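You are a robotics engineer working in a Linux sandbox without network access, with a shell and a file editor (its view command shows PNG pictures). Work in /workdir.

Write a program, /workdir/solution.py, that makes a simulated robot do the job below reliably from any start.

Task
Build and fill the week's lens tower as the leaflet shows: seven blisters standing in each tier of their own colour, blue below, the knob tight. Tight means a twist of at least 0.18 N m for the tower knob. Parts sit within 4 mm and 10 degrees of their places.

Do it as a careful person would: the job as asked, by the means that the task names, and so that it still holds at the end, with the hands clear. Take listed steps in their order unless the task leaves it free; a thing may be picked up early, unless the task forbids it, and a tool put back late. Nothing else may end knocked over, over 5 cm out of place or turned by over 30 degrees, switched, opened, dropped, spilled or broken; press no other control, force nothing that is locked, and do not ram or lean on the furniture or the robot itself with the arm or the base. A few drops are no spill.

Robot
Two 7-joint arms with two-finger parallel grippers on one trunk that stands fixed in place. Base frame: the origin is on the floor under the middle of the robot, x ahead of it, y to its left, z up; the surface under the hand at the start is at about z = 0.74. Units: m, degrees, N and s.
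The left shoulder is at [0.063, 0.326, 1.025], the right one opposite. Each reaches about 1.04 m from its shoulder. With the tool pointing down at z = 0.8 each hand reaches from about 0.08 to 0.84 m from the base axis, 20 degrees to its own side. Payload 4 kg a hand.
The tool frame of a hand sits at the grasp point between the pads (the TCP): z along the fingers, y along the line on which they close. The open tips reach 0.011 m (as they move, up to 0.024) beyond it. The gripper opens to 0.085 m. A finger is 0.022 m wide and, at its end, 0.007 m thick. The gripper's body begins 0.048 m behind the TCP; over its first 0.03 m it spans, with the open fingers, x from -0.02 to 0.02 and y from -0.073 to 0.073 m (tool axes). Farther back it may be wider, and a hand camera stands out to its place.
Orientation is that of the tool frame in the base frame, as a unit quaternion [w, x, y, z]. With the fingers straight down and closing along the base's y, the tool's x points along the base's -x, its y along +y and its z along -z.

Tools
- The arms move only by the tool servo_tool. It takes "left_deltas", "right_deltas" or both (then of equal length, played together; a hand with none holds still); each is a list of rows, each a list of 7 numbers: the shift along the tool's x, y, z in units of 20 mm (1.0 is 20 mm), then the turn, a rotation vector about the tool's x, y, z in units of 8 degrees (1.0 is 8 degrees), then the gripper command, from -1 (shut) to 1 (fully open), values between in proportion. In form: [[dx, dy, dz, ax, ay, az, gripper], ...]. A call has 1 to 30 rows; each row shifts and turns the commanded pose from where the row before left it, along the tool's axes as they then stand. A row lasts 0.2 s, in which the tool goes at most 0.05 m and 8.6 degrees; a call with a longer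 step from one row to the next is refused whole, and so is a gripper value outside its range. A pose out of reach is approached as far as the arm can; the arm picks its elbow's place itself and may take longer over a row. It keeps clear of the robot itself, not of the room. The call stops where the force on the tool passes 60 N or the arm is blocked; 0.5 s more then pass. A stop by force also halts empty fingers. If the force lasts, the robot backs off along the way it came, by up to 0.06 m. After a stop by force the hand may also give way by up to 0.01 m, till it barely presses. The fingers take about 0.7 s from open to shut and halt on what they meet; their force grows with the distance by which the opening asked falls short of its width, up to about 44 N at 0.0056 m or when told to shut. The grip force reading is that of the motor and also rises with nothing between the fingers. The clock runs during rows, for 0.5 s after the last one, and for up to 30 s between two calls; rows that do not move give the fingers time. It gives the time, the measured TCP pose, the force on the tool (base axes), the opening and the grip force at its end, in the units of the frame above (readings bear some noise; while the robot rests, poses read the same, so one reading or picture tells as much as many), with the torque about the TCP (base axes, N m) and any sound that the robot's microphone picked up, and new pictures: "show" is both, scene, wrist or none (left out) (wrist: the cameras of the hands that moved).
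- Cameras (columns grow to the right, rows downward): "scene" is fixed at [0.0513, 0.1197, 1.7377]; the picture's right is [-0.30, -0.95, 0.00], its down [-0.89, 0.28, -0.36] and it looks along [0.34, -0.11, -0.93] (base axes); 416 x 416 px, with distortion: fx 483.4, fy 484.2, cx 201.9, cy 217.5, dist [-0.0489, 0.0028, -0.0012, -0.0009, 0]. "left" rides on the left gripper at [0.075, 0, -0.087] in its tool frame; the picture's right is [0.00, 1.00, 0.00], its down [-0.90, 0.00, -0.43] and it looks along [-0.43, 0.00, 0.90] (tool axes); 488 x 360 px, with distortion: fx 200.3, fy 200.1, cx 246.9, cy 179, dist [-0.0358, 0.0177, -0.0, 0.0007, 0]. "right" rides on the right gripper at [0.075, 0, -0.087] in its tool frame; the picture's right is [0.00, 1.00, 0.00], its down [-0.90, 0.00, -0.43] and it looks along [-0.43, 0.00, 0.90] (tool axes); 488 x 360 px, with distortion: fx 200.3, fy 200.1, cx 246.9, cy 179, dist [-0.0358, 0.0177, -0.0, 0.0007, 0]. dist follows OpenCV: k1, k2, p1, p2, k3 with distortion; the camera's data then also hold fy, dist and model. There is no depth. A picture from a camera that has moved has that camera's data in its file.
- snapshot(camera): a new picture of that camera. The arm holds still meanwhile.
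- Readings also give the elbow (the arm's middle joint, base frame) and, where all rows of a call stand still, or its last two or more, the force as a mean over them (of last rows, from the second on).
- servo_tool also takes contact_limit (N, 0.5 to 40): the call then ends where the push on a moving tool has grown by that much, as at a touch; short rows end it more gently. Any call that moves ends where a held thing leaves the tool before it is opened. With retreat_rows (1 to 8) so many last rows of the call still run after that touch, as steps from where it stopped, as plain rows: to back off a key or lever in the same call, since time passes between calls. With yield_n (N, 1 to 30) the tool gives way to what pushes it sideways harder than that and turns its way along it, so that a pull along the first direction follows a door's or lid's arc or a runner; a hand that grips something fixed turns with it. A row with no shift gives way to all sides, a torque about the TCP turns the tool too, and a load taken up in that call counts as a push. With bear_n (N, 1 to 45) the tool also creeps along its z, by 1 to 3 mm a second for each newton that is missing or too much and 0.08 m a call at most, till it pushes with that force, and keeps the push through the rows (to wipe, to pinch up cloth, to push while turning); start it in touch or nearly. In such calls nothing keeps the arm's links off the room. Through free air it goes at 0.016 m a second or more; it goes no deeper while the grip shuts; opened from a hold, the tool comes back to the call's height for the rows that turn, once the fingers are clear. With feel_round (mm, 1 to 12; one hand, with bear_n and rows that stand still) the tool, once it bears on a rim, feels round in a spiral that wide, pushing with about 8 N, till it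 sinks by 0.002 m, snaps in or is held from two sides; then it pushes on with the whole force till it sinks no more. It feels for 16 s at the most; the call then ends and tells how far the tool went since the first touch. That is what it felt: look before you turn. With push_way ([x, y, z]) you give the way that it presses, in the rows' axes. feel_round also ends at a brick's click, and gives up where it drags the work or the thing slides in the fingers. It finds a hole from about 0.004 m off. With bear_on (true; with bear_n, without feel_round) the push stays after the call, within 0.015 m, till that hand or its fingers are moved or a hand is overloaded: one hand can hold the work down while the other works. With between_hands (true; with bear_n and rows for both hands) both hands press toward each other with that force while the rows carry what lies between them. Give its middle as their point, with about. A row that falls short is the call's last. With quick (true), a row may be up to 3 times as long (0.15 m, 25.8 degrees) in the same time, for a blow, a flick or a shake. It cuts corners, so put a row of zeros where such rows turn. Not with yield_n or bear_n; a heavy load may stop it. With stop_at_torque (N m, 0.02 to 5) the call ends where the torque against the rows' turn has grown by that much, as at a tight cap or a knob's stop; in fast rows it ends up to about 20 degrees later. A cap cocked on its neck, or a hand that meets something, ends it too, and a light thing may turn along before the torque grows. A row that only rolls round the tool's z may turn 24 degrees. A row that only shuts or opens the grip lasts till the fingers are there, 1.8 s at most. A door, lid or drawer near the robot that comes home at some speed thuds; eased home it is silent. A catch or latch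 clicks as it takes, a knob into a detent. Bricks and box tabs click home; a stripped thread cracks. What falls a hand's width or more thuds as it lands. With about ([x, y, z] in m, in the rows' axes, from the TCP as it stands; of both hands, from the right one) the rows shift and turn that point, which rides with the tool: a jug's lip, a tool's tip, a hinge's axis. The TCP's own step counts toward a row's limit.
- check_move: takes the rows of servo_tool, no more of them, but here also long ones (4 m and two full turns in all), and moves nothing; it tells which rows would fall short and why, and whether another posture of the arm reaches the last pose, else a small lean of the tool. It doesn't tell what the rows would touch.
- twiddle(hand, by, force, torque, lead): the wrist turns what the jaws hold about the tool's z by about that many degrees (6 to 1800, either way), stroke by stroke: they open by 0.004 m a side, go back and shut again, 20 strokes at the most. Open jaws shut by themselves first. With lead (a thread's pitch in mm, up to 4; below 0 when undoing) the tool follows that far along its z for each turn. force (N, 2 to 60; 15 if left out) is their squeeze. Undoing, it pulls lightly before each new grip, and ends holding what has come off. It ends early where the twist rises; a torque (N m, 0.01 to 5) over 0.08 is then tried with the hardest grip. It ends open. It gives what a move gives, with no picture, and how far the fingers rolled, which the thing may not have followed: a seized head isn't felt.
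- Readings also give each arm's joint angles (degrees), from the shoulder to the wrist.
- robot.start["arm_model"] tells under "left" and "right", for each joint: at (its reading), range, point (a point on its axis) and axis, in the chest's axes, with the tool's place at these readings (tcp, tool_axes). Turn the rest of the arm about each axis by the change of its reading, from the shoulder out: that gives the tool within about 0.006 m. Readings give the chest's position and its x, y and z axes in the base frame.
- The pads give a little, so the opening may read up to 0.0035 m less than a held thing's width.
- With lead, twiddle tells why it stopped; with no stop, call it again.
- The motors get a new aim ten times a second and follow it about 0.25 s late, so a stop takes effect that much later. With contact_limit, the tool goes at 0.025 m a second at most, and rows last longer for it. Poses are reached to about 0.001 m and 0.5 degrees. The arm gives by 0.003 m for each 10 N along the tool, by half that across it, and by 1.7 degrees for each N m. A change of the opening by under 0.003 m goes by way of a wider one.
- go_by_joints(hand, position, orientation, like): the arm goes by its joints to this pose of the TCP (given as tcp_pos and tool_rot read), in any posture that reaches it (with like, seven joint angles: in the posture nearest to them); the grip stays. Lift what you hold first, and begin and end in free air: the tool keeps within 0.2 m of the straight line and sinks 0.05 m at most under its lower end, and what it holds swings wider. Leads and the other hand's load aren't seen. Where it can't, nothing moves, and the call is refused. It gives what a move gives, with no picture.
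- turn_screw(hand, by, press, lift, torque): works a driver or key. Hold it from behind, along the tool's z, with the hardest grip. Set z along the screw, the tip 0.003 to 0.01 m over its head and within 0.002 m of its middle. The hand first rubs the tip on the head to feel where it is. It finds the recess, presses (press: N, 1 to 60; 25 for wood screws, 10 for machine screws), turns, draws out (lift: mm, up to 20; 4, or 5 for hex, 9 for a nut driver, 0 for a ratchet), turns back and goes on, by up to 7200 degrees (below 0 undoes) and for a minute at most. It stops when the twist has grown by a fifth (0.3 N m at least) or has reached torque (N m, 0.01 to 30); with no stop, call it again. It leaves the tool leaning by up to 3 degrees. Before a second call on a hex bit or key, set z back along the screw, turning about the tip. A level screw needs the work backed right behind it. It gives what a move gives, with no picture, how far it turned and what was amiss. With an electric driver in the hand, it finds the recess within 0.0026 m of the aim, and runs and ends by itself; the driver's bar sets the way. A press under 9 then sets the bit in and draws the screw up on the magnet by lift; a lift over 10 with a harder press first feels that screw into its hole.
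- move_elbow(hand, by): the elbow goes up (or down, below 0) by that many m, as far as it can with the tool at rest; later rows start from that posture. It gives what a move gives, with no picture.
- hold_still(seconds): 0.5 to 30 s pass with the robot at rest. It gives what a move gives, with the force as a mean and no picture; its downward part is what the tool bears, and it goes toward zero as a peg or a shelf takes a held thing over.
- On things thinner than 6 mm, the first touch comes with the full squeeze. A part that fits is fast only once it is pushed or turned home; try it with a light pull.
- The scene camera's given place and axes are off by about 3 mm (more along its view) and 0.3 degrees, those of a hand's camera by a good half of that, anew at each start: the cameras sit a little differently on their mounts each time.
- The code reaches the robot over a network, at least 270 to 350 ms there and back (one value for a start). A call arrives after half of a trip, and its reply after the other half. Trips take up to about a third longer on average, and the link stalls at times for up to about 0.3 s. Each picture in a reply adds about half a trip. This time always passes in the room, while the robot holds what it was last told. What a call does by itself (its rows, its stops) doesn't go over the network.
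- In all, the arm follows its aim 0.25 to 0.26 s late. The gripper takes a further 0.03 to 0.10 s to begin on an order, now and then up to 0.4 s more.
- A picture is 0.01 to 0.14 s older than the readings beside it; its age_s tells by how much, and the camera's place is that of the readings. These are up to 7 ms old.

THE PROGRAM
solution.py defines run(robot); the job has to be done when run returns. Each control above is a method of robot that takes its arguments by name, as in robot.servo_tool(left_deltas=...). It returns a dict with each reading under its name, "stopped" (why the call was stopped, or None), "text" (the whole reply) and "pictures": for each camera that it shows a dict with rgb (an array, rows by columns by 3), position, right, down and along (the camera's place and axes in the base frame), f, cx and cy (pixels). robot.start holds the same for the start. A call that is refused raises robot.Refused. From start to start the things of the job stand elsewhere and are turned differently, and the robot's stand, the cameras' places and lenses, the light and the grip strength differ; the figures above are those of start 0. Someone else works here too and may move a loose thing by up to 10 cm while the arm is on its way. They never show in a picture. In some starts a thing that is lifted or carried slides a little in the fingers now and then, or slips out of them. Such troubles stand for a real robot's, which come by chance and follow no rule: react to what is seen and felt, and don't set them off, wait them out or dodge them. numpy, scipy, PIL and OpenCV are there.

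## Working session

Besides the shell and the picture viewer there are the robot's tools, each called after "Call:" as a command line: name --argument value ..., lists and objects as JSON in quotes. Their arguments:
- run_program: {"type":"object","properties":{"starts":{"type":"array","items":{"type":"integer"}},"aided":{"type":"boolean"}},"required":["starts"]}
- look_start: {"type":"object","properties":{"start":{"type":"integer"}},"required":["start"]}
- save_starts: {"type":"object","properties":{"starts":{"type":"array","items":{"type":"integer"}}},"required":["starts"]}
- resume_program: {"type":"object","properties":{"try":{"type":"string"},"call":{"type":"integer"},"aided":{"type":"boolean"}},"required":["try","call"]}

Start 0 reads:
time: 0.0
left_tcp_pos: [0.4787, 0.2578, 1.0274]
left_tool_rot: [0.001, -0.001, 1.0, 0.0]
left_ft_force: [0.3, 0.1, 0.3]
left_wrist_torque: [-0.02, -0.01, -0.01]
left_opening: 0.0851
left_grasp_force: 0.0
left_joint angles: [140.1, -46.8, 85.2, 91.2, 46.7, 92.6, 125.6]
left_elbow: [0.3006, 0.5141, 1.3177]
right_tcp_pos: [0.4927, -0.2293, 1.0047]
right_tool_rot: [0.001, 0.0, 1.0, 0.0]
right_ft_force: [0.8, -0.6, -0.1]
right_wrist_torque: [-0.02, -0.01, 0.01]
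right_opening: 0.0852
right_grasp_force: 0.0
right_joint angles: [-24.6, 32.9, -61.6, 87.6, 29.4, 77.1, 140.1]
right_elbow: [0.2617, -0.4306, 1.3805]
chest position: [-0.0002, -0.0001, 1.0248]
chest axes: [[1.0, 0.0004, 0.0], [-0.0004, 1.0, 0.0], [0.0, 0.0, 1.0]]
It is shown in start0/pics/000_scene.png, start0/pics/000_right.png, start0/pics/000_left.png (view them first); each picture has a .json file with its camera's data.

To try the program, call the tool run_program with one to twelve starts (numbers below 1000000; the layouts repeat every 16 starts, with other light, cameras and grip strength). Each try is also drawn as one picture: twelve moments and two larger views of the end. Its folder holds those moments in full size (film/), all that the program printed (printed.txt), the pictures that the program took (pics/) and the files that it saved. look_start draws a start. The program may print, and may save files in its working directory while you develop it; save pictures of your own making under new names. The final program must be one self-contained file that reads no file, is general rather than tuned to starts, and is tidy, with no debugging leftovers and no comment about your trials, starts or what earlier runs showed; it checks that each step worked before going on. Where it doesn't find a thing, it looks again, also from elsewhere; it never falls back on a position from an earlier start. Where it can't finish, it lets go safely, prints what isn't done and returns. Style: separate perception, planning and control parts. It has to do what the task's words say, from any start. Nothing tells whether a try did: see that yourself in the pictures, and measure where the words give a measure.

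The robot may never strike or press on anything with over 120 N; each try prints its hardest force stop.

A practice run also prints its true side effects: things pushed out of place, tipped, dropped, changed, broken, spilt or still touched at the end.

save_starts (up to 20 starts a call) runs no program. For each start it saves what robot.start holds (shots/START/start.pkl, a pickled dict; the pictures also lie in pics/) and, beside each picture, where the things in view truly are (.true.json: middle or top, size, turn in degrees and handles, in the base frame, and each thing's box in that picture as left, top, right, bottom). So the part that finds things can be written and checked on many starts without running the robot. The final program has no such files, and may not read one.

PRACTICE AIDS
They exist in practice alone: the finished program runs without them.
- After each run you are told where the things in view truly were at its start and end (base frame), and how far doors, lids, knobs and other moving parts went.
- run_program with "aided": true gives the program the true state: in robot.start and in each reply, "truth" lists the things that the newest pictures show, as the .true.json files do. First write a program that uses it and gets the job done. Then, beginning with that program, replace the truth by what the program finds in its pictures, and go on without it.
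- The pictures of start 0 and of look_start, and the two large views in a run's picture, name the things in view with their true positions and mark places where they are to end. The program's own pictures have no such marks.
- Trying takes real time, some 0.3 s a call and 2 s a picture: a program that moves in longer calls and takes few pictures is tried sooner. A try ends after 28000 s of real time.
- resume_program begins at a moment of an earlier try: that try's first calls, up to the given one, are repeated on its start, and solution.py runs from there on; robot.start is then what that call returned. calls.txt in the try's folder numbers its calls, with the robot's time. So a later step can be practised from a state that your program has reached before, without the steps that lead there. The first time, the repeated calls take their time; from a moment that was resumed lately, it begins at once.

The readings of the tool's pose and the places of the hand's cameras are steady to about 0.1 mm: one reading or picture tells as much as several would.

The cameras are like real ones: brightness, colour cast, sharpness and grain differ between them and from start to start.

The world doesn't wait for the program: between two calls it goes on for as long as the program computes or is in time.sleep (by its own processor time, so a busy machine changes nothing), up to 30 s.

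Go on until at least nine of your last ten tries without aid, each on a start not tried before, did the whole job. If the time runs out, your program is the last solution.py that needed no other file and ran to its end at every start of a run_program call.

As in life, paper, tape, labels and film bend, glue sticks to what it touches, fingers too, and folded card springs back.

```bash
cd /workdir; ls -laR . | head -50; cat start0/pics/*.json; nproc; free -g
```

```text
.:
total 16
drwxr-xr-x  4 agent agent 4096 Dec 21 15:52 .
drwxr-xr-x 22 root  root  4096 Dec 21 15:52 ..
drwxr-xr-x  2 agent agent 4096 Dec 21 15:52 pics
drwxr-xr-x  3 agent agent 4096 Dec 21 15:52 start0

./pics:
total 8
drwxr-xr-x 2 agent agent 4096 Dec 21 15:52 .
drwxr-xr-x 4 agent agent 4096 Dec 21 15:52 ..

./start0:
total 12
drwxr-xr-x 3 agent agent 4096 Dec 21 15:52 .
drwxr-xr-x 4 agent agent 4096 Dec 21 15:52 ..
drwxr-xr-x 2 agent agent 4096 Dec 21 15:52 pics

./start0/pics:
total 732
drwxr-xr-x 2 agent agent   4096 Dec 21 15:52 .
drwxr-xr-x 3 agent agent   4096 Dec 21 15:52 ..
-rw-r--r-- 1 agent agent    272 Jan  1  1970 000_left.json
-rw-r--r-- 1 agent agent 233515 Jan  1  1970 000_left.png
-rw-r--r-- 1 agent agent    274 Jan  1  1970 000_right.json
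-rw-r--r-- 1 agent agent 224909 Jan  1  1970 000_right.png
-rw-r--r-- 1 agent agent    279 Jan  1  1970 000_scene.json
-rw-r--r-- 1 agent agent 263427 Jan  1  1970 000_scene.png
{"position": [0.4029, 0.2567, 1.115], "right": [-0.0016, 1.0, -0.0013], "down": [0.9026, 0.0021, 0.4305], "along": [0.4305, -0.0005, -0.9026], "f": 200.3, "cx": 246.9, "cy": 179.0, "fy": 200.1, "dist": [-0.0358, 0.0177, -0.0, 0.0007, 0], "model": "radial", "age_s": 0.035}{"position": [0.4173, -0.2296, 1.0908], "right": [0.0007, 1.0, -0.0005], "down": [0.9025, -0.0004, 0.4306], "along": [0.4306, -0.0008, -0.9025], "f": 200.3, "cx": 246.9, "cy": 179.0, "fy": 200.1, "dist": [-0.0358, 0.0177, -0.0, 0.0007, 0], "model": "radial", "age_s": 0.035}{"position": [0.0513, 0.1197, 1.7377], "right": [-0.2975, -0.9547, 0.0], "down": [-0.8914, 0.2778, -0.3582], "along": [0.3419, -0.1066, -0.9337], "f": 483.4, "cx": 201.9, "cy": 217.5, "fy": 484.2, "dist": [-0.0489, 0.0028, -0.0012, -0.0009, 0], "model": "radial", "age_s": 0.077}2
               total        used        free      shared  buff/cache   available
Mem:               3           0           3           0           0           3
Swap:              0           0           0
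```

View /workdir/start0/pics/000_scene.png

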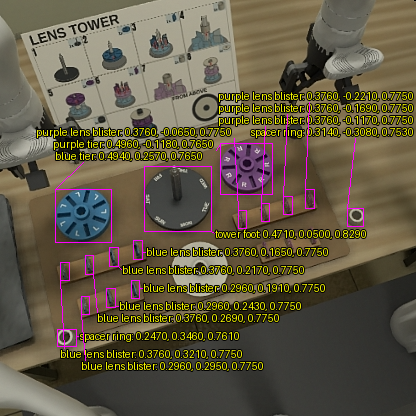

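View /workdir/start0/pics/000_left.png

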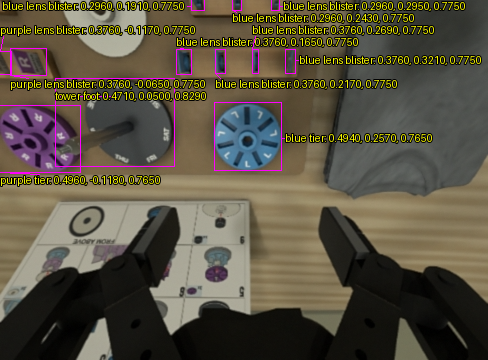

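View /workdir/start0/pics/000_right.png

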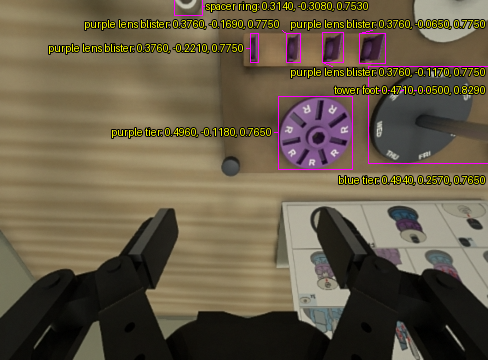

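Call:
save_starts --starts '[0,1,2,3,4,5,6,7,8,9,10,11,12,13,14,15]'

```text
shots/0: start.pkl, pics/000_scene.true.json, pics/000_right.true.json, pics/000_left.true.json
shots/1: start.pkl, pics/000_scene.true.json, pics/000_right.true.json, pics/000_left.true.json
shots/2: start.pkl, pics/000_scene.true.json, pics/000_right.true.json, pics/000_left.true.json
shots/3: start.pkl, pics/000_scene.true.json, pics/000_right.true.json, pics/000_left.true.json
shots/4: start.pkl, pics/000_scene.true.json, pics/000_right.true.json, pics/000_left.true.json
shots/5: start.pkl, pics/000_scene.true.json, pics/000_right.true.json, pics/000_left.true.json
shots/6: start.pkl, pics/000_scene.true.json, pics/000_right.true.json, pics/000_left.true.json
shots/7: start.pkl, pics/000_scene.true.json, pics/000_right.true.json, pics/000_left.true.json
shots/8: start.pkl, pics/000_scene.true.json, pics/000_right.true.json, pics/000_left.true.json
shots/9: start.pkl, pics/000_scene.true.json, pics/000_right.true.json, pics/000_left.true.json
shots/10: start.pkl, pics/000_scene.true.json, pics/000_right.true.json, pics/000_left.true.json
shots/11: start.pkl, pics/000_scene.true.json, pics/000_right.true.json, pics/000_left.true.json
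shots/12: start.pkl, pics/000_scene.true.json, pics/000_right.true.json, pics/000_left.true.json
shots/13: start.pkl, pics/000_scene.true.json, pics/000_right.true.json, pics/000_left.true.json
shots/14: start.pkl, pics/000_scene.true.json, pics/000_right.true.json, pics/000_left.true.json
shots/15: start.pkl, pics/000_scene.true.json, pics/000_right.true.json, pics/000_left.true.json
```

```bash
cd /workdir; ls -R shots/0; cat shots/0/pics/000_scene.true.json; echo; python3 -c "
import pickle
s=pickle.load(open('shots/0/start.pkl','rb'))
for k,v in s.items():
    if k=='pictures':
        for c,p in v.items(): print(c,{a:(b if a!='rgb' else b.shape) for a,b in p.items()})
    else: print(k,':',v)
"; python3 --version; python3 -c "import cv2,scipy,numpy;print(cv2.__version__,scipy.__version__,numpy.__version__)"; pip list 2>/dev/null
```

```text
shots/0:
pics
start.pkl

shots/0/pics:
000_left.json
000_left.png
000_left.true.json
000_right.json
000_right.png
000_right.true.json
000_scene.json
000_scene.png
000_scene.true.json
{"time_s": 0.0, "things": [{"name": "tower foot", "centre": [0.471, 0.05, 0.829], "size": [0.148, 0.148, 0.162], "yaw": -90.0, "tilt": 0, "foot_top_z": [0.748, 0.91], "box": [144, 166, 211, 231]}, {"name": "blue tier", "centre": [0.494, 0.257, 0.765], "size": [0.118, 0.118, 0.034], "yaw": -38.0, "tilt": 0, "foot_top_z": [0.748, 0.782], "box": [55, 189, 111, 242]}, {"name": "spacer ring", "centre": [0.247, 0.346, 0.761], "size": [0.031, 0.029, 0.026], "yaw": 165.0, "tilt": 0, "foot_top_z": [0.748, 0.774], "box": [57, 329, 76, 346]}, {"name": "blue lens blister", "centre": [0.376, 0.165, 0.775], "size": [0.028, 0.008, 0.046], "yaw": 0.0, "tilt": 0, "foot_top_z": [0.752, 0.798], "box": [133, 240, 142, 259]}, {"name": "blue lens blister", "centre": [0.376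, 0.217, 0.775], "size": [0.028, 0.008, 0.046], "yaw": 0.0, "tilt": 0, "foot_top_z": [0.752, 0.798], "box": [109, 247, 118, 266]}, {"name": "blue lens blister", "centre": [0.376, 0.269, 0.775], "size": [0.028, 0.008, 0.046], "yaw": 0.0, "tilt": 0, "foot_top_z": [0.752, 0.798], "box": [85, 255, 93, 274]}, {"name": "blue lens blister", "centre": [0.376, 0.321, 0.775], "size": [0.028, 0.008, 0.046], "yaw": 0.0, "tilt": 0, "foot_top_z": [0.752, 0.798], "box": [60, 262, 69, 280]}, {"name": "blue lens blister", "centre": [0.296, 0.191, 0.775], "size": [0.028, 0.008, 0.046], "yaw": 0.0, "tilt": 0, "foot_top_z": [0.752, 0.798], "box": [131, 280, 139, 298]}, {"name": "blue lens blister", "centre": [0.296, 0.243, 0.775], "size": [0.028, 0.008, 0.046], "yaw": 0.0, "tilt": 0, "foot_top_z": [0.752, 0.798], "box": [106, 288, 115, 307]}, {"name": "blue lens blister", "centre": [0.296, 0.295, 0.775], "size": [0.028, 0.008, 0.046], "yaw": 0.0, "tilt": 0, "foot_top_z": [0.752, 0.798], "box": [81, 296, 89, 314]}, {"name": "purple tier", "centre": [0.496, -0.118, 0.765], "size": [0.118, 0.118, 0.034], "yaw": -90.0, "tilt": 0, "foot_top_z": [0.748, 0.782], "box": [220, 143, 272, 194]}, {"name": "spacer ring", "centre": [0.314, -0.308, 0.753], "size": [0.031, 0.029, 0.026], "yaw": -132.0, "tilt": 0, "foot_top_z": [0.74, 0.766], "box": [347, 208, 363, 226]}, {"name": "purple lens blister", "centre": [0.376, -0.065, 0.775], "size": [0.028, 0.008, 0.046], "yaw": -180.0, "tilt": 0, "foot_top_z": [0.752, 0.798], "box": [238, 210, 246, 228]}, {"name": "purple lens blister", "centre": [0.376, -0.117, 0.775], "size": [0.028, 0.008, 0.046], "yaw": -180.0, "tilt": 0, "foot_top_z": [0.752, 0.798], "box": [261, 203, 269, 221]}, {"name": "purple lens blister", "centre": [0.376, -0.169, 0.775], "size": [0.028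, 0.008, 0.046], "yaw": -180.0, "tilt": 0, "foot_top_z": [0.752, 0.798], "box": [283, 196, 292, 214]}, {"name": "purple lens blister", "centre": [0.376, -0.221, 0.775], "size": [0.028, 0.008, 0.046], "yaw": -180.0, "tilt": 0, "foot_top_z": [0.752, 0.798], "box": [305, 189, 314, 208]}]}
stopped : None
text : time: 0.0
left_tcp_pos: [0.4787, 0.2578, 1.0274]
left_tool_rot: [0.001, -0.001, 1.0, 0.0]
left_ft_force: [0.3, 0.1, 0.3]
left_wrist_torque: [-0.02, -0.01, -0.01]
left_opening: 0.0851
left_grasp_force: 0.0
left_joint angles: [140.1, -46.8, 85.2, 91.2, 46.7, 92.6, 125.6]
left_elbow: [0.3006, 0.5141, 1.3177]
right_tcp_pos: [0.4927, -0.2293, 1.0047]
right_tool_rot: [0.001, 0.0, 1.0, 0.0]
right_ft_force: [0.8, -0.6, -0.1]
right_wrist_torque: [-0.02, -0.01, 0.01]
right_opening: 0.0852
right_grasp_force: 0.0
right_joint angles: [-24.6, 32.9, -61.6, 87.6, 29.4, 77.1, 140.1]
right_elbow: [0.2617, -0.4306, 1.3805]
chest position: [-0.0002, -0.0001, 1.0248]
chest axes: [[1.0, 0.0004, 0.0], [-0.0004, 1.0, 0.0], [0.0, 0.0, 1.0]]
time : 0.0
left_tcp_pos : [0.4787, 0.2578, 1.0274]
left_tool_rot : [0.001, -0.001, 1.0, 0.0]
left_ft_force : [0.3, 0.1, 0.3]
left_wrist_torque : [-0.02, -0.01, -0.01]
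left_opening : 0.0851
left_grasp_force : 0.0
left_joint angles : [140.1, -46.8, 85.2, 91.2, 46.7, 92.6, 125.6]
left_elbow : [0.3006, 0.5141, 1.3177]
right_tcp_pos : [0.4927, -0.2293, 1.0047]
right_tool_rot : [0.001, 0.0, 1.0, 0.0]
right_ft_force : [0.8, -0.6, -0.1]
right_wrist_torque : [-0.02, -0.01, 0.01]
right_opening : 0.0852
right_grasp_force : 0.0
right_joint angles : [-24.6, 32.9, -61.6, 87.6, 29.4, 77.1, 140.1]
right_elbow : [0.2617, -0.4306, 1.3805]
chest position : [-0.0002, -0.0001, 1.0248]
chest axes : [[1.0, 0.0004, 0.0], [-0.0004, 1.0, 0.0], [0.0, 0.0, 1.0]]
scene {'position': array([0.0513, 0.1197, 1.7377]), 'right': array([-0.2975, -0.9547,  0.    ]), 'down': array([-0.8914,  0.2778, -0.3582]), 'along': array([ 0.3419, -0.1066, -0.9337]), 'f': 483.4, 'cx': 201.9, 'cy': 217.5, 'fy': 484.2, 'dist': array([-0.0489,  0.0028, -0.0012, -0.0009,  0.    ]), 'model': 'radial', 'age_s': 0.077, 'rgb': (416, 416, 3)}
right {'position': array([ 0.4173, -0.2296,  1.0908]), 'right': array([ 7.e-04,  1.e+00, -5.e-04]), 'down': array([ 9.025e-01, -4.000e-04,  4.306e-01]), 'along': array([ 4.306e-01, -8.000e-04, -9.025e-01]), 'f': 200.3, 'cx': 246.9, 'cy': 179.0, 'fy': 200.1, 'dist': array([-0.0358,  0.0177, -0.    ,  0.0007,  0.    ]), 'model': 'radial', 'age_s': 0.035, 'rgb': (360, 488, 3)}
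left {'position': array([0.4029, 0.2567, 1.115 ]), 'right': array([-0.0016,  1.    , -0.0013]), 'down': array([0.9026, 0.0021, 0.4305]), 'along': array([ 4.305e-01, -5.000e-04, -9.026e-01]), 'f': 200.3, 'cx': 246.9, 'cy': 179.0, 'fy': 200.1, 'dist': array([-0.0358,  0.0177, -0.    ,  0.0007,  0.    ]), 'model': 'radial', 'age_s': 0.035, 'rgb': (360, 488, 3)}
arm_model : {'left': {'at': [140.12, -46.79, 85.19, 91.19, 46.68, 92.62, 125.62], 'range': [[-175.0, 175.0], [-126.0, 126.0], [-175.0, 175.0], [2.0, 145.0], [-175.0, 175.0], [-117.0, 117.0], [-175.0, 175.0]], 'point': [[0.06, 0.33, -0.1284], [0.0634, 0.3259, 0.0], [0.1852, 0.4193, 0.1441], [0.2992, 0.5152, 0.2927], [0.417, 0.3438, 0.3071], [0.4787, 0.2578, 0.3121], [0.4788, 0.2576, 0.1447]], 'axis': [[0.0, 0.0, -1.0], [0.6412, -0.7674, 0.0], [0.5592, 0.4673, 0.6847], [0.5773, 0.3732, -0.7262], [0.5832, -0.811, 0.0469], [0.8118, 0.5839, 0.0007], [0.0013, -0.0005, -1.0]], 'slides': [False, False, False, False, False, False, False], 'tcp': [0.4789, 0.2575, 0.0026], 'tool_axes': [[-1.0, -0.0017, -0.0013], [-0.0017, 1.0, -0.0005], [0.0013, -0.0005, -1.0]]}, 'right': {'at': [-24.56, 32.94, -61.65, 87.57, 29.45, 77.08, 140.12], 'range': [[-175.0, 175.0], [-126.0, 126.0], [-175.0, 175.0], [2.0, 145.0], [-175.0, 175.0], [-117.0, 117.0], [-175.0, 175.0]], 'point': [[0.06, -0.33, -0.1284], [0.0578, -0.3349, 0.0], [0.1592, -0.3882, 0.1766], [0.2602, -0.4311, 0.3562], [0.4132, -0.2962, 0.3129], [0.4924, -0.2299, 0.2893], [0.4925, -0.2297, 0.1218]], 'axis': [[0.0, 0.0, 1.0], [0.4156, 0.9095, 0.0], [-0.4945, 0.226, -0.8393], [-0.4743, 0.7389, 0.4785], [-0.7486, -0.6246, 0.2224], [-0.6408, 0.7677, -0.0009], [-0.0015, -0.0001, 1.0]], 'slides': [False, False, False, False, False, False, False], 'tcp': [0.4927, -0.2297, -0.0202], 'tool_axes':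 [[-1.0, 0.0005, -0.0015], [0.0005, 1.0, 0.0001], [0.0015, 0.0001, -1.0]]}}
Python 3.13.15
4.12.0 1.16.1 2.3.5
```

```bash
cd /workdir; mkdir -p tmp; cat > tmp/mont.py <<'E'
import pickle,cv2,numpy as np
ims=[]
for s in range(16):
    d=pickle.load(open(f'shots/{s}/start.pkl','rb'))
    im=d['pictures']['scene']['rgb'][:,:,::-1].copy()
    cv2.putText(im,str(s),(5,20),0,0.7,(0,255,255),2)
    ims.append(cv2.resize(im,(416,416)))
rows=[np.hstack(ims[i*4:i*4+4]) for i in range(4)]
cv2.imwrite('tmp/mont.png',np.vstack(rows))
d=pickle.load(open(f'shots/0/start.pkl','rb'))
cv2.imwrite('tmp/s0.png',cv2.resize(d['pictures']['scene']['rgb'][:,:,::-1],None,fx=3,fy=3,interpolation=cv2.INTER_CUBIC))
E
python3 tmp/mont.py
```

```text
(no output)
```

View /workdir/tmp/s0.png

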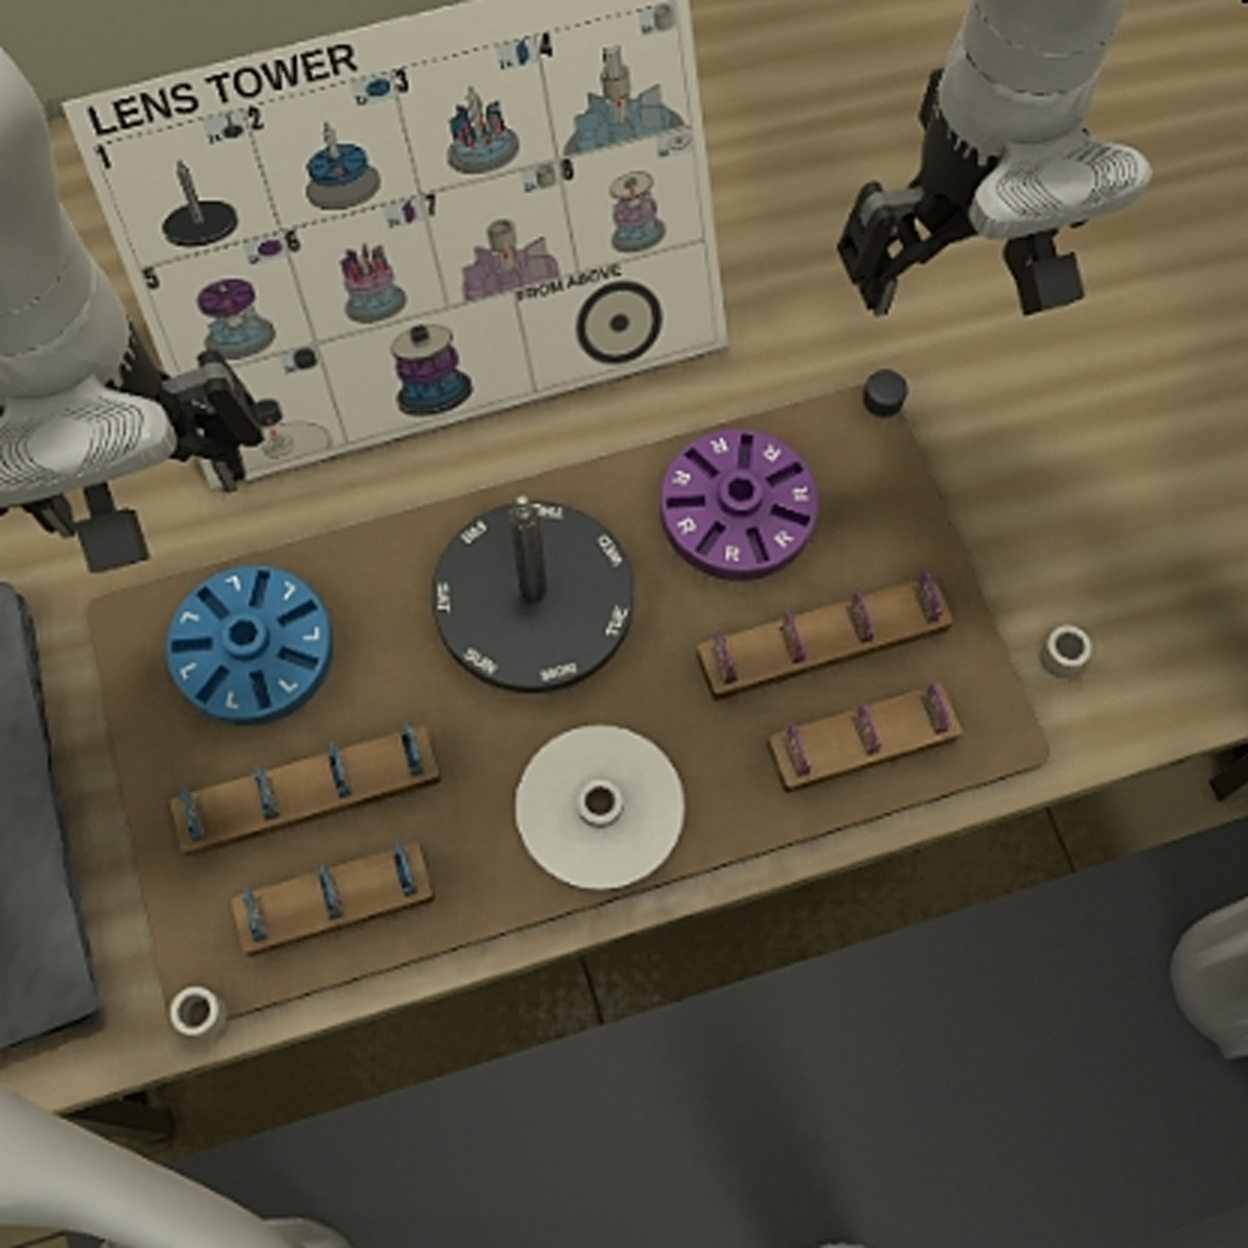

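View /workdir/tmp/mont.png

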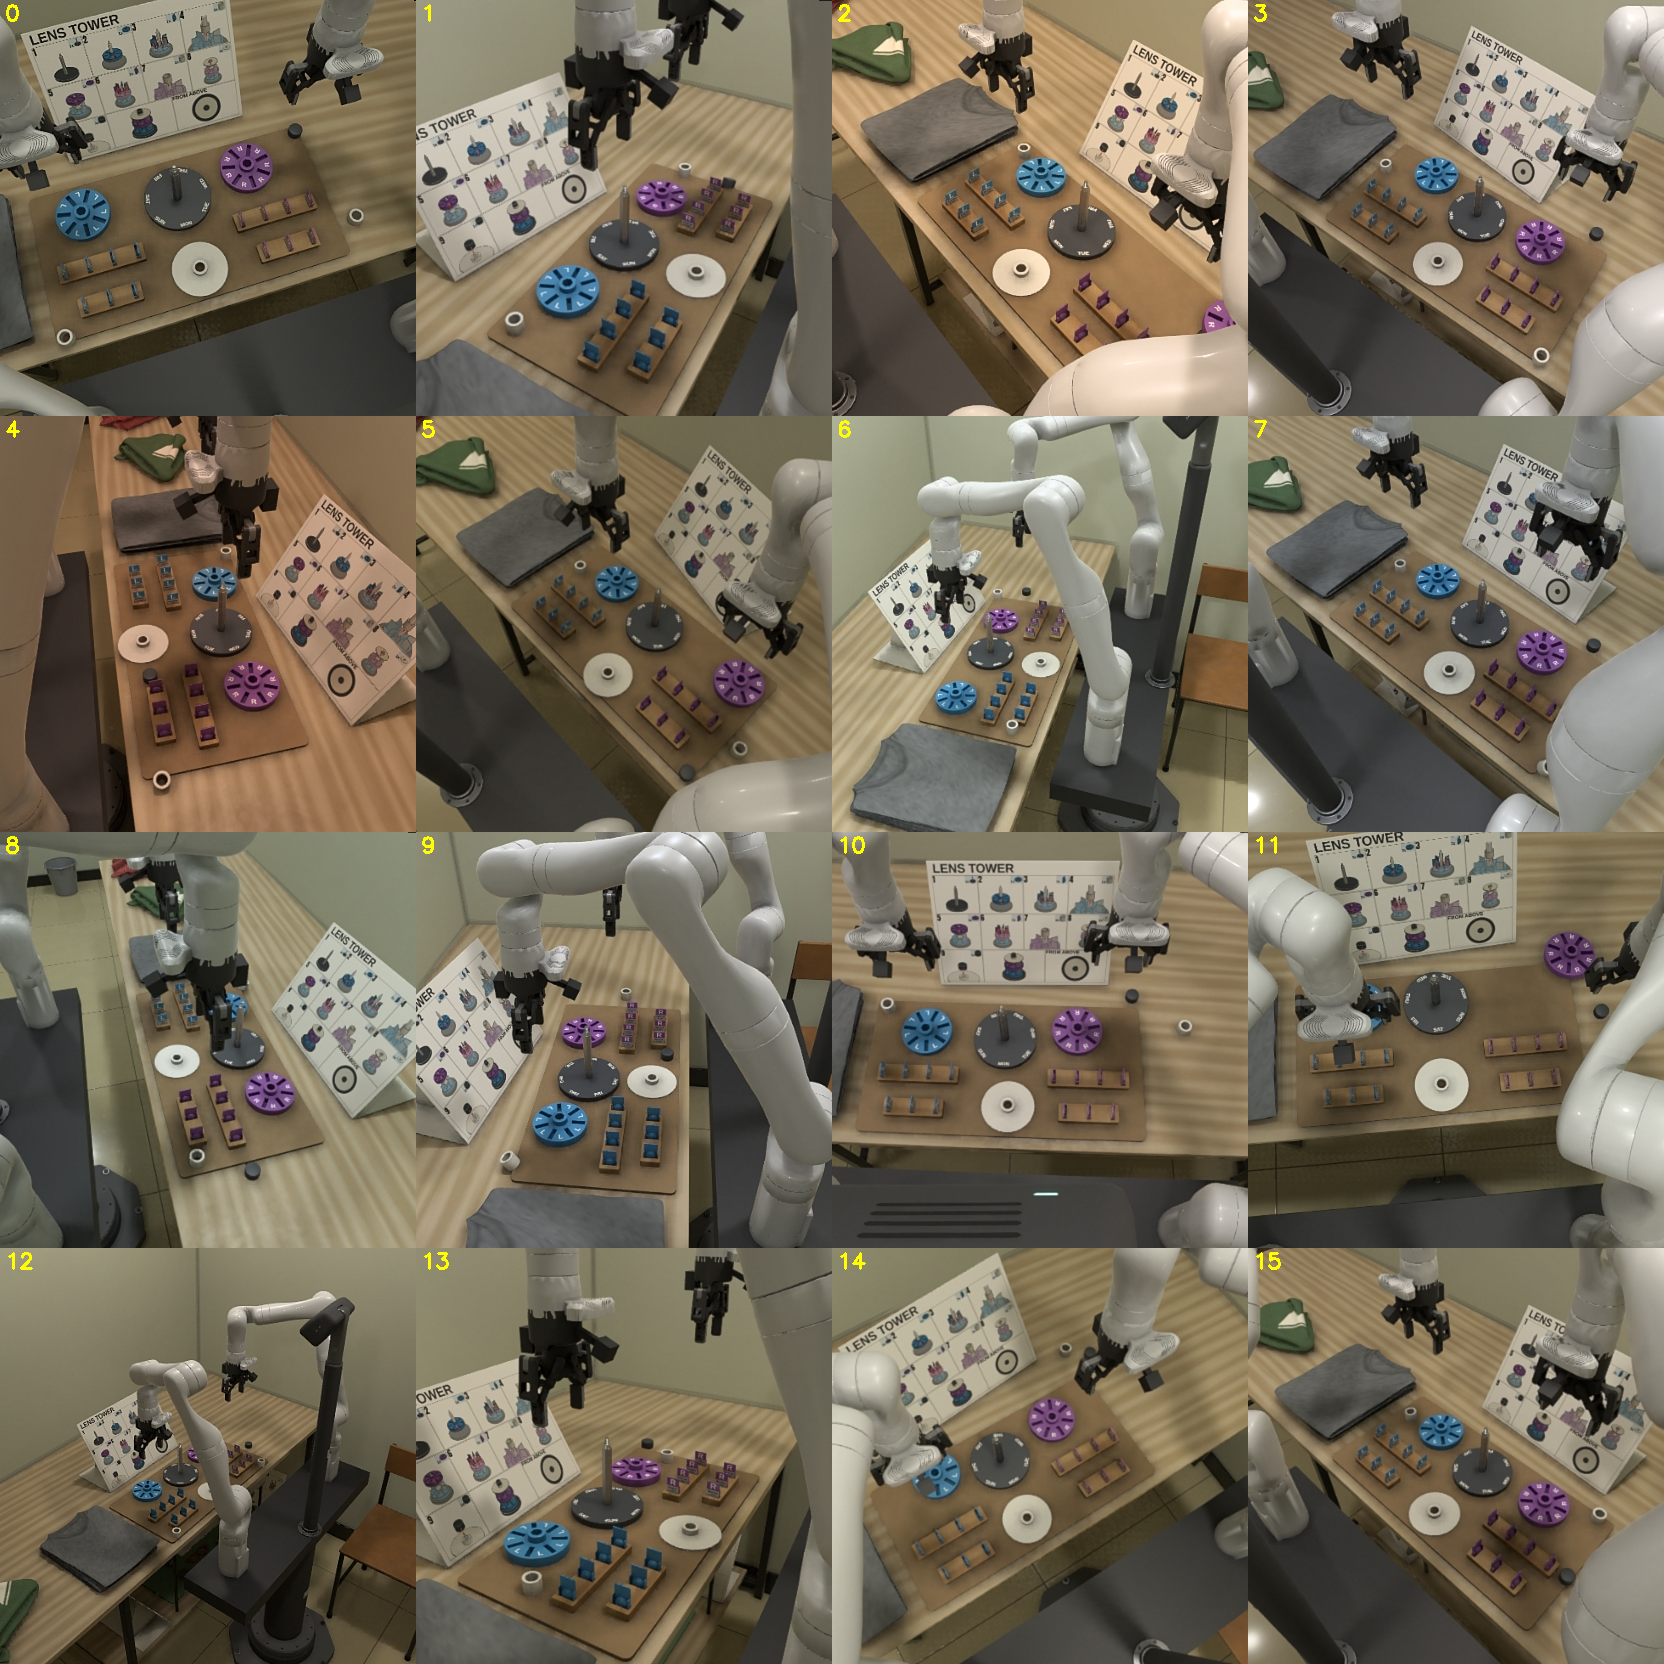

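```bash
cd /workdir; cat > tmp/tab.py <<'E'
import json,glob,pickle
for s in range(16):
    seen={}
    for f in glob.glob(f'shots/{s}/pics/*.true.json'):
        for t in json.load(open(f))['things']:
            seen[(t['name'],tuple(t['centre']))]=t
    d=pickle.load(open(f'shots/{s}/start.pkl','rb'))
    print('== start',s,d['left_tcp_pos'],d['right_tcp_pos'],d['chest position'],d['chest axes'][0])
    bl=[]
    for k in sorted(seen):
        t=seen[k]
        if 'blister' in k[0]: bl.append(f"{k[0][0]}({t['centre'][0]:.3f},{t['centre'][1]:.3f},{t['yaw']:.0f})");continue
        print('  ',t['name'],t['centre'],t['size'],t['yaw'],t['tilt'],t['foot_top_z'],{a:b for a,b in t.items() if a not in('name','centre','size','yaw','tilt','foot_top_z','box')})
    print('   ',' '.join(bl))
E
python3 tmp/tab.py
```

```text
== start 0 [0.4787, 0.2578, 1.0274] [0.4927, -0.2293, 1.0047] [-0.0002, -0.0001, 1.0248] [1.0, 0.0004, 0.0]
   blue tier [0.494, 0.257, 0.765] [0.118, 0.118, 0.034] -38.0 0 [0.748, 0.782] {}
   purple tier [0.496, -0.118, 0.765] [0.118, 0.118, 0.034] -90.0 0 [0.748, 0.782] {}
   spacer ring [0.247, 0.346, 0.761] [0.031, 0.029, 0.026] 165.0 0 [0.748, 0.774] {}
   spacer ring [0.314, -0.308, 0.753] [0.031, 0.029, 0.026] -132.0 0 [0.74, 0.766] {}
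   tower foot [0.471, 0.05, 0.829] [0.148, 0.148, 0.162] -90.0 0 [0.748, 0.91] {}
    b(0.296,0.191,0) b(0.296,0.243,0) b(0.296,0.295,0) b(0.376,0.165,0) b(0.376,0.217,0) b(0.376,0.269,0) b(0.376,0.321,0) p(0.376,-0.221,-180) p(0.376,-0.169,-180) p(0.376,-0.117,-180) p(0.376,-0.065,-180)
== start 1 [0.4151, 0.198, 1.089] [0.4426, -0.1247, 1.0873] [-0.0, -0.0, 1.0249] [1.0, 0.0, 0.0]
   blue tier [0.496, 0.218, 0.765] [0.118, 0.118, 0.034] -90.0 0 [0.748, 0.782] {}
   purple tier [0.474, -0.131, 0.765] [0.118, 0.118, 0.034] -95.0 0 [0.748, 0.782] {}
   spacer ring [0.473, -0.261, 0.761] [0.031, 0.029, 0.026] -20.0 0 [0.748, 0.774] {}
   spacer ring [0.531, 0.33, 0.761] [0.031, 0.029, 0.026] -90.0 0 [0.748, 0.774] {}
   tower foot [0.471, 0.05, 0.829] [0.148, 0.148, 0.162] -90.0 0 [0.748, 0.91] {}
    b(0.296,0.191,0) b(0.296,0.243,0) b(0.296,0.295,0) b(0.376,0.165,0) b(0.376,0.217,0) b(0.376,0.269,0) b(0.376,0.321,0) p(0.376,-0.221,180) p(0.376,-0.169,180) p(0.376,-0.117,180) p(0.376,-0.065,180)
== start 2 [0.5005, 0.2115, 1.004] [0.4688, -0.2753, 1.051] [0.0, -0.0, 1.0249] [1.0, 0.0004, 0.0]
   blue tier [0.567, 0.184, 0.765] [0.118, 0.118, 0.034] 94.0 0 [0.748, 0.782] {}
   purple tier [0.596, -0.36, 0.762] [0.118, 0.118, 0.034] -107.0 5 [0.739, 0.785] {}
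   spacer ring [0.399, -0.333, 0.757] [0.031, 0.029, 0.026] 56.0 19 [0.738, 0.777] {}
   spacer ring [0.59, 0.28, 0.761] [0.031, 0.029, 0.026] -90.0 0 [0.748, 0.774] {}
   tower foot [0.531, 0.0, 0.829] [0.148, 0.148, 0.162] -90.0 0 [0.748, 0.91] {}
    b(0.355,0.141,0) b(0.355,0.193,0) b(0.355,0.245,0) b(0.435,0.115,0) b(0.435,0.167,0) b(0.435,0.219,0) b(0.435,0.271,0) p(0.436,-0.271,-180) p(0.436,-0.219,-180) p(0.436,-0.167,-180) p(0.436,-0.115,-180)
== start 3 [0.4169, 0.1938, 1.1046] [0.4979, -0.2174, 1.0087] [-0.0001, -0.0001, 1.0247] [1.0, 0.0004, 0.0]
   blue tier [0.518, 0.165, 0.765] [0.118, 0.118, 0.034] 83.0 0 [0.748, 0.782] {}
   purple tier [0.496, -0.168, 0.765] [0.118, 0.118, 0.034] -90.0 0 [0.748, 0.782] {}
   spacer ring [0.25, -0.307, 0.761] [0.031, 0.029, 0.026] 158.0 0 [0.748, 0.774] {}
   spacer ring [0.462, 0.297, 0.761] [0.031, 0.029, 0.026] -177.0 0 [0.748, 0.774] {}
   tower foot [0.471, 0.0, 0.829] [0.148, 0.148, 0.162] -90.0 0 [0.748, 0.91] {}
    b(0.296,0.141,0) b(0.296,0.193,0) b(0.296,0.245,0) b(0.376,0.115,0) b(0.376,0.167,0) b(0.376,0.219,0) b(0.376,0.271,0) p(0.376,-0.271,-180) p(0.376,-0.219,-180) p(0.376,-0.167,-180) p(0.376,-0.115,-180)
== start 4 [0.5036, 0.311, 1.0538] [0.4535, -0.0759, 1.0806] [-0.0, 0.0, 1.0249] [1.0, 0.0004, 0.0]
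   blue tier [0.496, 0.218, 0.765] [0.118, 0.118, 0.034] -90.0 0 [0.748, 0.782] {}
   purple tier [0.496, -0.118, 0.765] [0.118, 0.118, 0.034] -90.0 0 [0.748, 0.782] {}
   spacer ring [0.276, -0.282, 0.757] [0.031, 0.029, 0.026] -147.0 20 [0.738, 0.777] {}
   spacer ring [0.557, 0.332, 0.761] [0.031, 0.029, 0.026] -113.0 0 [0.748, 0.774] {}
   tower foot [0.471, 0.05, 0.829] [0.148, 0.148, 0.162] -90.0 0 [0.748, 0.91] {}
    b(0.296,0.191,0) b(0.296,0.243,0) b(0.296,0.295,0) b(0.376,0.165,0) b(0.376,0.217,0) b(0.376,0.269,0) b(0.376,0.321,0) p(0.376,-0.221,-180) p(0.376,-0.169,-180) p(0.376,-0.117,-180) p(0.376,-0.065,-180)
== start 5 [0.4461, 0.1111, 1.0388] [0.4865, -0.2426, 1.0164] [-0.0001, 0.0, 1.0247] [1.0, 0.0004, 0.0]
   blue tier [0.546, 0.168, 0.765] [0.118, 0.118, 0.034] -90.0 0 [0.748, 0.782] {}
   purple tier [0.548, -0.25, 0.765] [0.118, 0.118, 0.034] -90.0 0 [0.748, 0.782] {}
   spacer ring [0.423, -0.35, 0.753] [0.031, 0.029, 0.026] -97.0 0 [0.74, 0.766] {}
   spacer ring [0.51, 0.279, 0.761] [0.031, 0.029, 0.026] -122.0 0 [0.748, 0.774] {}
   tower foot [0.521, 0.0, 0.829] [0.148, 0.148, 0.162] -90.0 0 [0.748, 0.91] {}
    b(0.346,0.141,0) b(0.346,0.193,0) b(0.346,0.245,0) b(0.426,0.115,0) b(0.426,0.167,0) b(0.426,0.219,0) b(0.426,0.271,0) p(0.426,-0.271,-180) p(0.426,-0.219,-180) p(0.426,-0.167,-180) p(0.426,-0.115,-180)
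== start 6 [0.4895, 0.2358, 1.048] [0.427, -0.1706, 1.06] [0.0, 0.0001, 1.0247] [1.0, 0.0, 0.0]
   blue tier [0.496, 0.267, 0.765] [0.118, 0.118, 0.034] -74.0 0 [0.748, 0.782] {}
   purple tier [0.496, -0.118, 0.765] [0.118, 0.118, 0.034] -90.0 0 [0.748, 0.782] {}
   spacer ring [0.305, 0.331, 0.761] [0.031, 0.029, 0.026] 19.0 0 [0.748, 0.774] {}
   spacer ring [0.56, -0.264, 0.761] [0.031, 0.029, 0.026] 96.0 0 [0.748, 0.774] {}
   tower foot [0.471, 0.05, 0.829] [0.148, 0.148, 0.162] -90.0 0 [0.748, 0.91] {}
    b(0.296,0.191,0) b(0.296,0.243,0) b(0.296,0.295,0) b(0.376,0.165,0) b(0.376,0.217,0) b(0.376,0.269,0) b(0.376,0.321,0) p(0.376,-0.221,180) p(0.376,-0.169,180) p(0.376,-0.117,180) p(0.376,-0.065,180)
== start 7 [0.4621, 0.286, 1.0291] [0.4392, -0.1363, 1.0982] [0.0, 0.0002, 1.0249] [1.0, 0.0, 0.0]
   blue tier [0.511, 0.227, 0.765] [0.118, 0.118, 0.034] -70.0 0 [0.748, 0.782] {}
   purple tier [0.496, -0.118, 0.765] [0.118, 0.118, 0.034] -90.0 0 [0.748, 0.782] {}
   spacer ring [0.268, -0.282, 0.757] [0.031, 0.029, 0.026] -19.0 20 [0.739, 0.776] {}
   spacer ring [0.484, 0.343, 0.761] [0.031, 0.029, 0.026] 141.0 0 [0.748, 0.774] {}
   tower foot [0.471, 0.05, 0.829] [0.148, 0.148, 0.162] -90.0 0 [0.748, 0.91] {}
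    b(0.296,0.191,0) b(0.296,0.243,0) b(0.296,0.295,0) b(0.376,0.165,0) b(0.376,0.217,0) b(0.376,0.269,0) b(0.376,0.321,0) p(0.376,-0.221,180) p(0.376,-0.169,180) p(0.376,-0.117,180) p(0.376,-0.065,180)
== start 8 [0.4263, 0.173, 1.071] [0.423, -0.1801, 1.0634] [-0.0003, -0.0001, 1.0247] [1.0, 0.0004, 0.0]
   blue tier [0.596, 0.218, 0.765] [0.118, 0.118, 0.034] -90.0 0 [0.748, 0.782] {}
   purple tier [0.596, -0.118, 0.765] [0.118, 0.118, 0.034] -90.0 0 [0.748, 0.782] {}
   spacer ring [0.384, -0.243, 0.761] [0.031, 0.029, 0.026] -178.0 0 [0.748, 0.774] {}
   spacer ring [0.683, 0.317, 0.757] [0.031, 0.029, 0.026] 13.0 20 [0.739, 0.776] {}
   tower foot [0.571, 0.05, 0.829] [0.148, 0.148, 0.162] -90.0 0 [0.748, 0.91] {}
    b(0.396,0.191,0) b(0.396,0.243,0) b(0.396,0.295,0) b(0.476,0.165,0) b(0.476,0.217,0) b(0.476,0.269,0) b(0.476,0.321,0) p(0.476,-0.221,-180) p(0.476,-0.169,-180) p(0.476,-0.117,-180) p(0.476,-0.065,-180)
== start 9 [0.5266, 0.1341, 1.0127] [0.4124, -0.2035, 1.0829] [-0.0001, 0.0001, 1.0249] [1.0, 0.0004, 0.0]
   blue tier [0.496, 0.118, 0.765] [0.118, 0.118, 0.034] -90.0 0 [0.748, 0.782] {}
   purple tier [0.496, -0.218, 0.765] [0.118, 0.118, 0.034] -90.0 0 [0.748, 0.782] {}
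   spacer ring [0.403, -0.426, 0.753] [0.031, 0.029, 0.026] -75.0 0 [0.74, 0.766] {}
   spacer ring [0.579, 0.23, 0.759] [0.031, 0.029, 0.026] 125.0 29 [0.737, 0.78] {}
   tower foot [0.456, -0.038, 0.829] [0.148, 0.148, 0.162] 2.0 0 [0.748, 0.91] {}
    b(0.296,0.091,0) b(0.296,0.143,0) b(0.296,0.195,0) b(0.376,0.065,0) b(0.376,0.117,0) b(0.376,0.169,0) b(0.376,0.221,0) p(0.376,-0.321,-180) p(0.376,-0.269,-180) p(0.376,-0.217,-180) p(0.376,-0.165,-180)
== start 10 [0.4945, 0.2254, 1.0216] [0.5127, -0.1795, 1.0287] [0.0001, 0.0001, 1.0249] [1.0, 0.0, 0.0]
   blue tier [0.483, 0.236, 0.765] [0.118, 0.118, 0.034] -84.0 0 [0.748, 0.782] {}
   purple tier [0.496, -0.118, 0.765] [0.118, 0.118, 0.034] -90.0 0 [0.748, 0.782] {}
   spacer ring [0.518, -0.375, 0.753] [0.031, 0.029, 0.026] -81.0 0 [0.74, 0.766] {}
   spacer ring [0.549, 0.34, 0.761] [0.031, 0.029, 0.026] -63.0 0 [0.748, 0.774] {}
   tower foot [0.471, 0.05, 0.829] [0.148, 0.148, 0.162] -90.0 0 [0.748, 0.91] {}
    b(0.296,0.191,0) b(0.296,0.243,0) b(0.296,0.295,0) b(0.376,0.165,0) b(0.376,0.217,0) b(0.376,0.269,0) b(0.376,0.321,0) p(0.376,-0.221,180) p(0.376,-0.169,180) p(0.376,-0.117,180) p(0.376,-0.065,180)
== start 11 [0.4537, 0.0747, 1.0862] [0.4931, -0.3716, 1.0377] [-0.0001, -0.0001, 1.0249] [1.0, 0.0004, 0.0]
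   blue tier [0.596, 0.118, 0.765] [0.118, 0.118, 0.034] -90.0 0 [0.748, 0.782] {}
   purple tier [0.685, -0.375, 0.763] [0.118, 0.118, 0.034] -156.0 6 [0.737, 0.79] {}
   spacer ring [0.384, -0.408, 0.753] [0.031, 0.029, 0.026] -123.0 0 [0.74, 0.766] {}
   spacer ring [0.656, 0.216, 0.761] [0.031, 0.029, 0.026] -172.0 0 [0.748, 0.774] {}
   tower foot [0.594, -0.054, 0.829] [0.148, 0.148, 0.162] 13.0 0 [0.748, 0.91] {}
    b(0.396,0.091,0) b(0.396,0.143,0) b(0.396,0.195,0) b(0.476,0.065,0) b(0.476,0.117,0) b(0.476,0.169,0) b(0.476,0.221,0) p(0.476,-0.321,-180) p(0.476,-0.269,-180) p(0.476,-0.217,-180) p(0.476,-0.165,-180)
== start 12 [0.4828, 0.2491, 1.0016] [0.4229, -0.1809, 1.0646] [-0.0, -0.0, 1.0249] [1.0, 0.0004, 0.0]
   blue tier [0.555, 0.216, 0.765] [0.118, 0.118, 0.034] -63.0 0 [0.748, 0.782] {}
   purple tier [0.546, -0.118, 0.765] [0.118, 0.118, 0.034] -90.0 0 [0.748, 0.782] {}
   spacer ring [0.301, -0.219, 0.761] [0.031, 0.029, 0.026] -166.0 0 [0.748, 0.774] {}
   spacer ring [0.305, 0.331, 0.761] [0.031, 0.029, 0.026] 99.0 0 [0.748, 0.774] {}
   tower foot [0.521, 0.05, 0.829] [0.148, 0.148, 0.162] -90.0 0 [0.748, 0.91] {}
    b(0.346,0.191,0) b(0.346,0.243,0) b(0.346,0.295,0) b(0.426,0.165,0) b(0.426,0.217,0) b(0.426,0.269,0) b(0.426,0.321,0) p(0.426,-0.221,-180) p(0.426,-0.169,-180) p(0.426,-0.117,-180) p(0.426,-0.065,-180)
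== start 13 [0.4927, 0.2292, 1.0229] [0.4195, -0.1881, 1.0768] [-0.0001, 0.0, 1.0248] [1.0, 0.0004, 0.0]
   blue tier [0.56, 0.227, 0.765] [0.118, 0.118, 0.034] -5.0 0 [0.748, 0.782] {}
   purple tier [0.546, -0.118, 0.765] [0.118, 0.118, 0.034] -90.0 0 [0.748, 0.782] {}
   spacer ring [0.494, 0.322, 0.761] [0.031, 0.029, 0.026] 15.0 0 [0.748, 0.774] {}
   spacer ring [0.517, -0.227, 0.761] [0.031, 0.029, 0.026] 24.0 0 [0.748, 0.774] {}
   tower foot [0.521, 0.05, 0.829] [0.148, 0.148, 0.162] -90.0 0 [0.748, 0.91] {}
    b(0.346,0.191,0) b(0.346,0.243,0) b(0.346,0.295,0) b(0.426,0.165,0) b(0.426,0.217,0) b(0.426,0.269,0) b(0.426,0.321,0) p(0.426,-0.221,-180) p(0.426,-0.169,-180) p(0.426,-0.117,-180) p(0.426,-0.065,-180)
== start 14 [0.497, 0.2196, 1.0189] [0.4332, -0.1541, 1.1034] [0.0001, 0.0001, 1.0248] [1.0, 0.0004, 0.0]
   blue tier [0.569, 0.204, 0.765] [0.118, 0.118, 0.034] -8.0 0 [0.748, 0.782] {}
   purple tier [0.546, -0.118, 0.765] [0.118, 0.118, 0.034] -90.0 0 [0.748, 0.782] {}
   spacer ring [0.7, 0.309, 0.753] [0.031, 0.029, 0.026] -74.0 0 [0.74, 0.766] {}
   spacer ring [0.707, -0.266, 0.753] [0.031, 0.029, 0.026] 95.0 0 [0.74, 0.766] {}
   tower foot [0.521, 0.05, 0.829] [0.148, 0.148, 0.162] -90.0 0 [0.748, 0.91] {}
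    b(0.346,0.191,0) b(0.346,0.243,0) b(0.346,0.295,0) b(0.426,0.165,0) b(0.426,0.217,0) b(0.426,0.269,0) b(0.426,0.321,0) p(0.426,-0.221,-180) p(0.426,-0.169,-180) p(0.426,-0.117,-180) p(0.426,-0.065,-180)
== start 15 [0.4904, 0.3131, 1.0214] [0.452, -0.0837, 1.0802] [-0.0001, 0.0001, 1.0247] [1.0, 0.0, 0.0]
   blue tier [0.496, 0.268, 0.765] [0.118, 0.118, 0.034] -90.0 0 [0.748, 0.782] {}
   purple tier [0.496, -0.068, 0.765] [0.118, 0.118, 0.034] -90.0 0 [0.748, 0.782] {}
   spacer ring [0.483, 0.374, 0.761] [0.031, 0.029, 0.026] -21.0 0 [0.748, 0.774] {}
   spacer ring [0.555, -0.179, 0.761] [0.031, 0.029, 0.026] -7.0 0 [0.748, 0.774] {}
   tower foot [0.471, 0.1, 0.829] [0.148, 0.148, 0.162] -90.0 0 [0.748, 0.91] {}
    b(0.296,0.241,0) b(0.296,0.293,0) b(0.296,0.345,0) b(0.376,0.215,0) b(0.376,0.267,0) b(0.376,0.319,0) b(0.376,0.371,0) p(0.376,-0.171,180) p(0.376,-0.119,180) p(0.376,-0.067,180) p(0.376,-0.015,180)
```

Call:
look_start --start 10

```text
time: 0.0
left_tcp_pos: [0.4945, 0.2254, 1.0216]
left_tool_rot: [0.0, 0.0, 1.0, 0.0]
left_ft_force: [-0.3, -0.4, 0.7]
left_wrist_torque: [0.0, -0.01, 0.03]
left_opening: 0.0853
left_grasp_force: 0.0
left_joint angles: [-18.6, 28.1, -50.3, 84.9, 21.8, 77.2, 146.7]
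left_elbow: [0.2399, 0.399, 1.3986]
right_tcp_pos: [0.5127, -0.1795, 1.0287]
right_tool_rot: [0.0, 0.0, 1.0, 0.0]
right_ft_force: [0.2, 0.5, -0.8]
right_wrist_torque: [0.04, -0.01, 0.01]
right_opening: 0.0854
right_grasp_force: 0.0
right_joint angles: [-8.6, 30.6, -45.5, 78.0, 21.6, 80.2, 143.6]
right_elbow: [0.2655, -0.3695, 1.3879]
chest position: [0.0001, 0.0001, 1.0249]
chest axes: [[1.0, 0.0, 0.0], [0.0, 1.0, 0.0], [0.0, 0.0, 1.0]]
pictures: runs/002_start10/pics/000_scene.png, runs/002_start10/pics/000_right.png, runs/002_start10/pics/000_left.png
```

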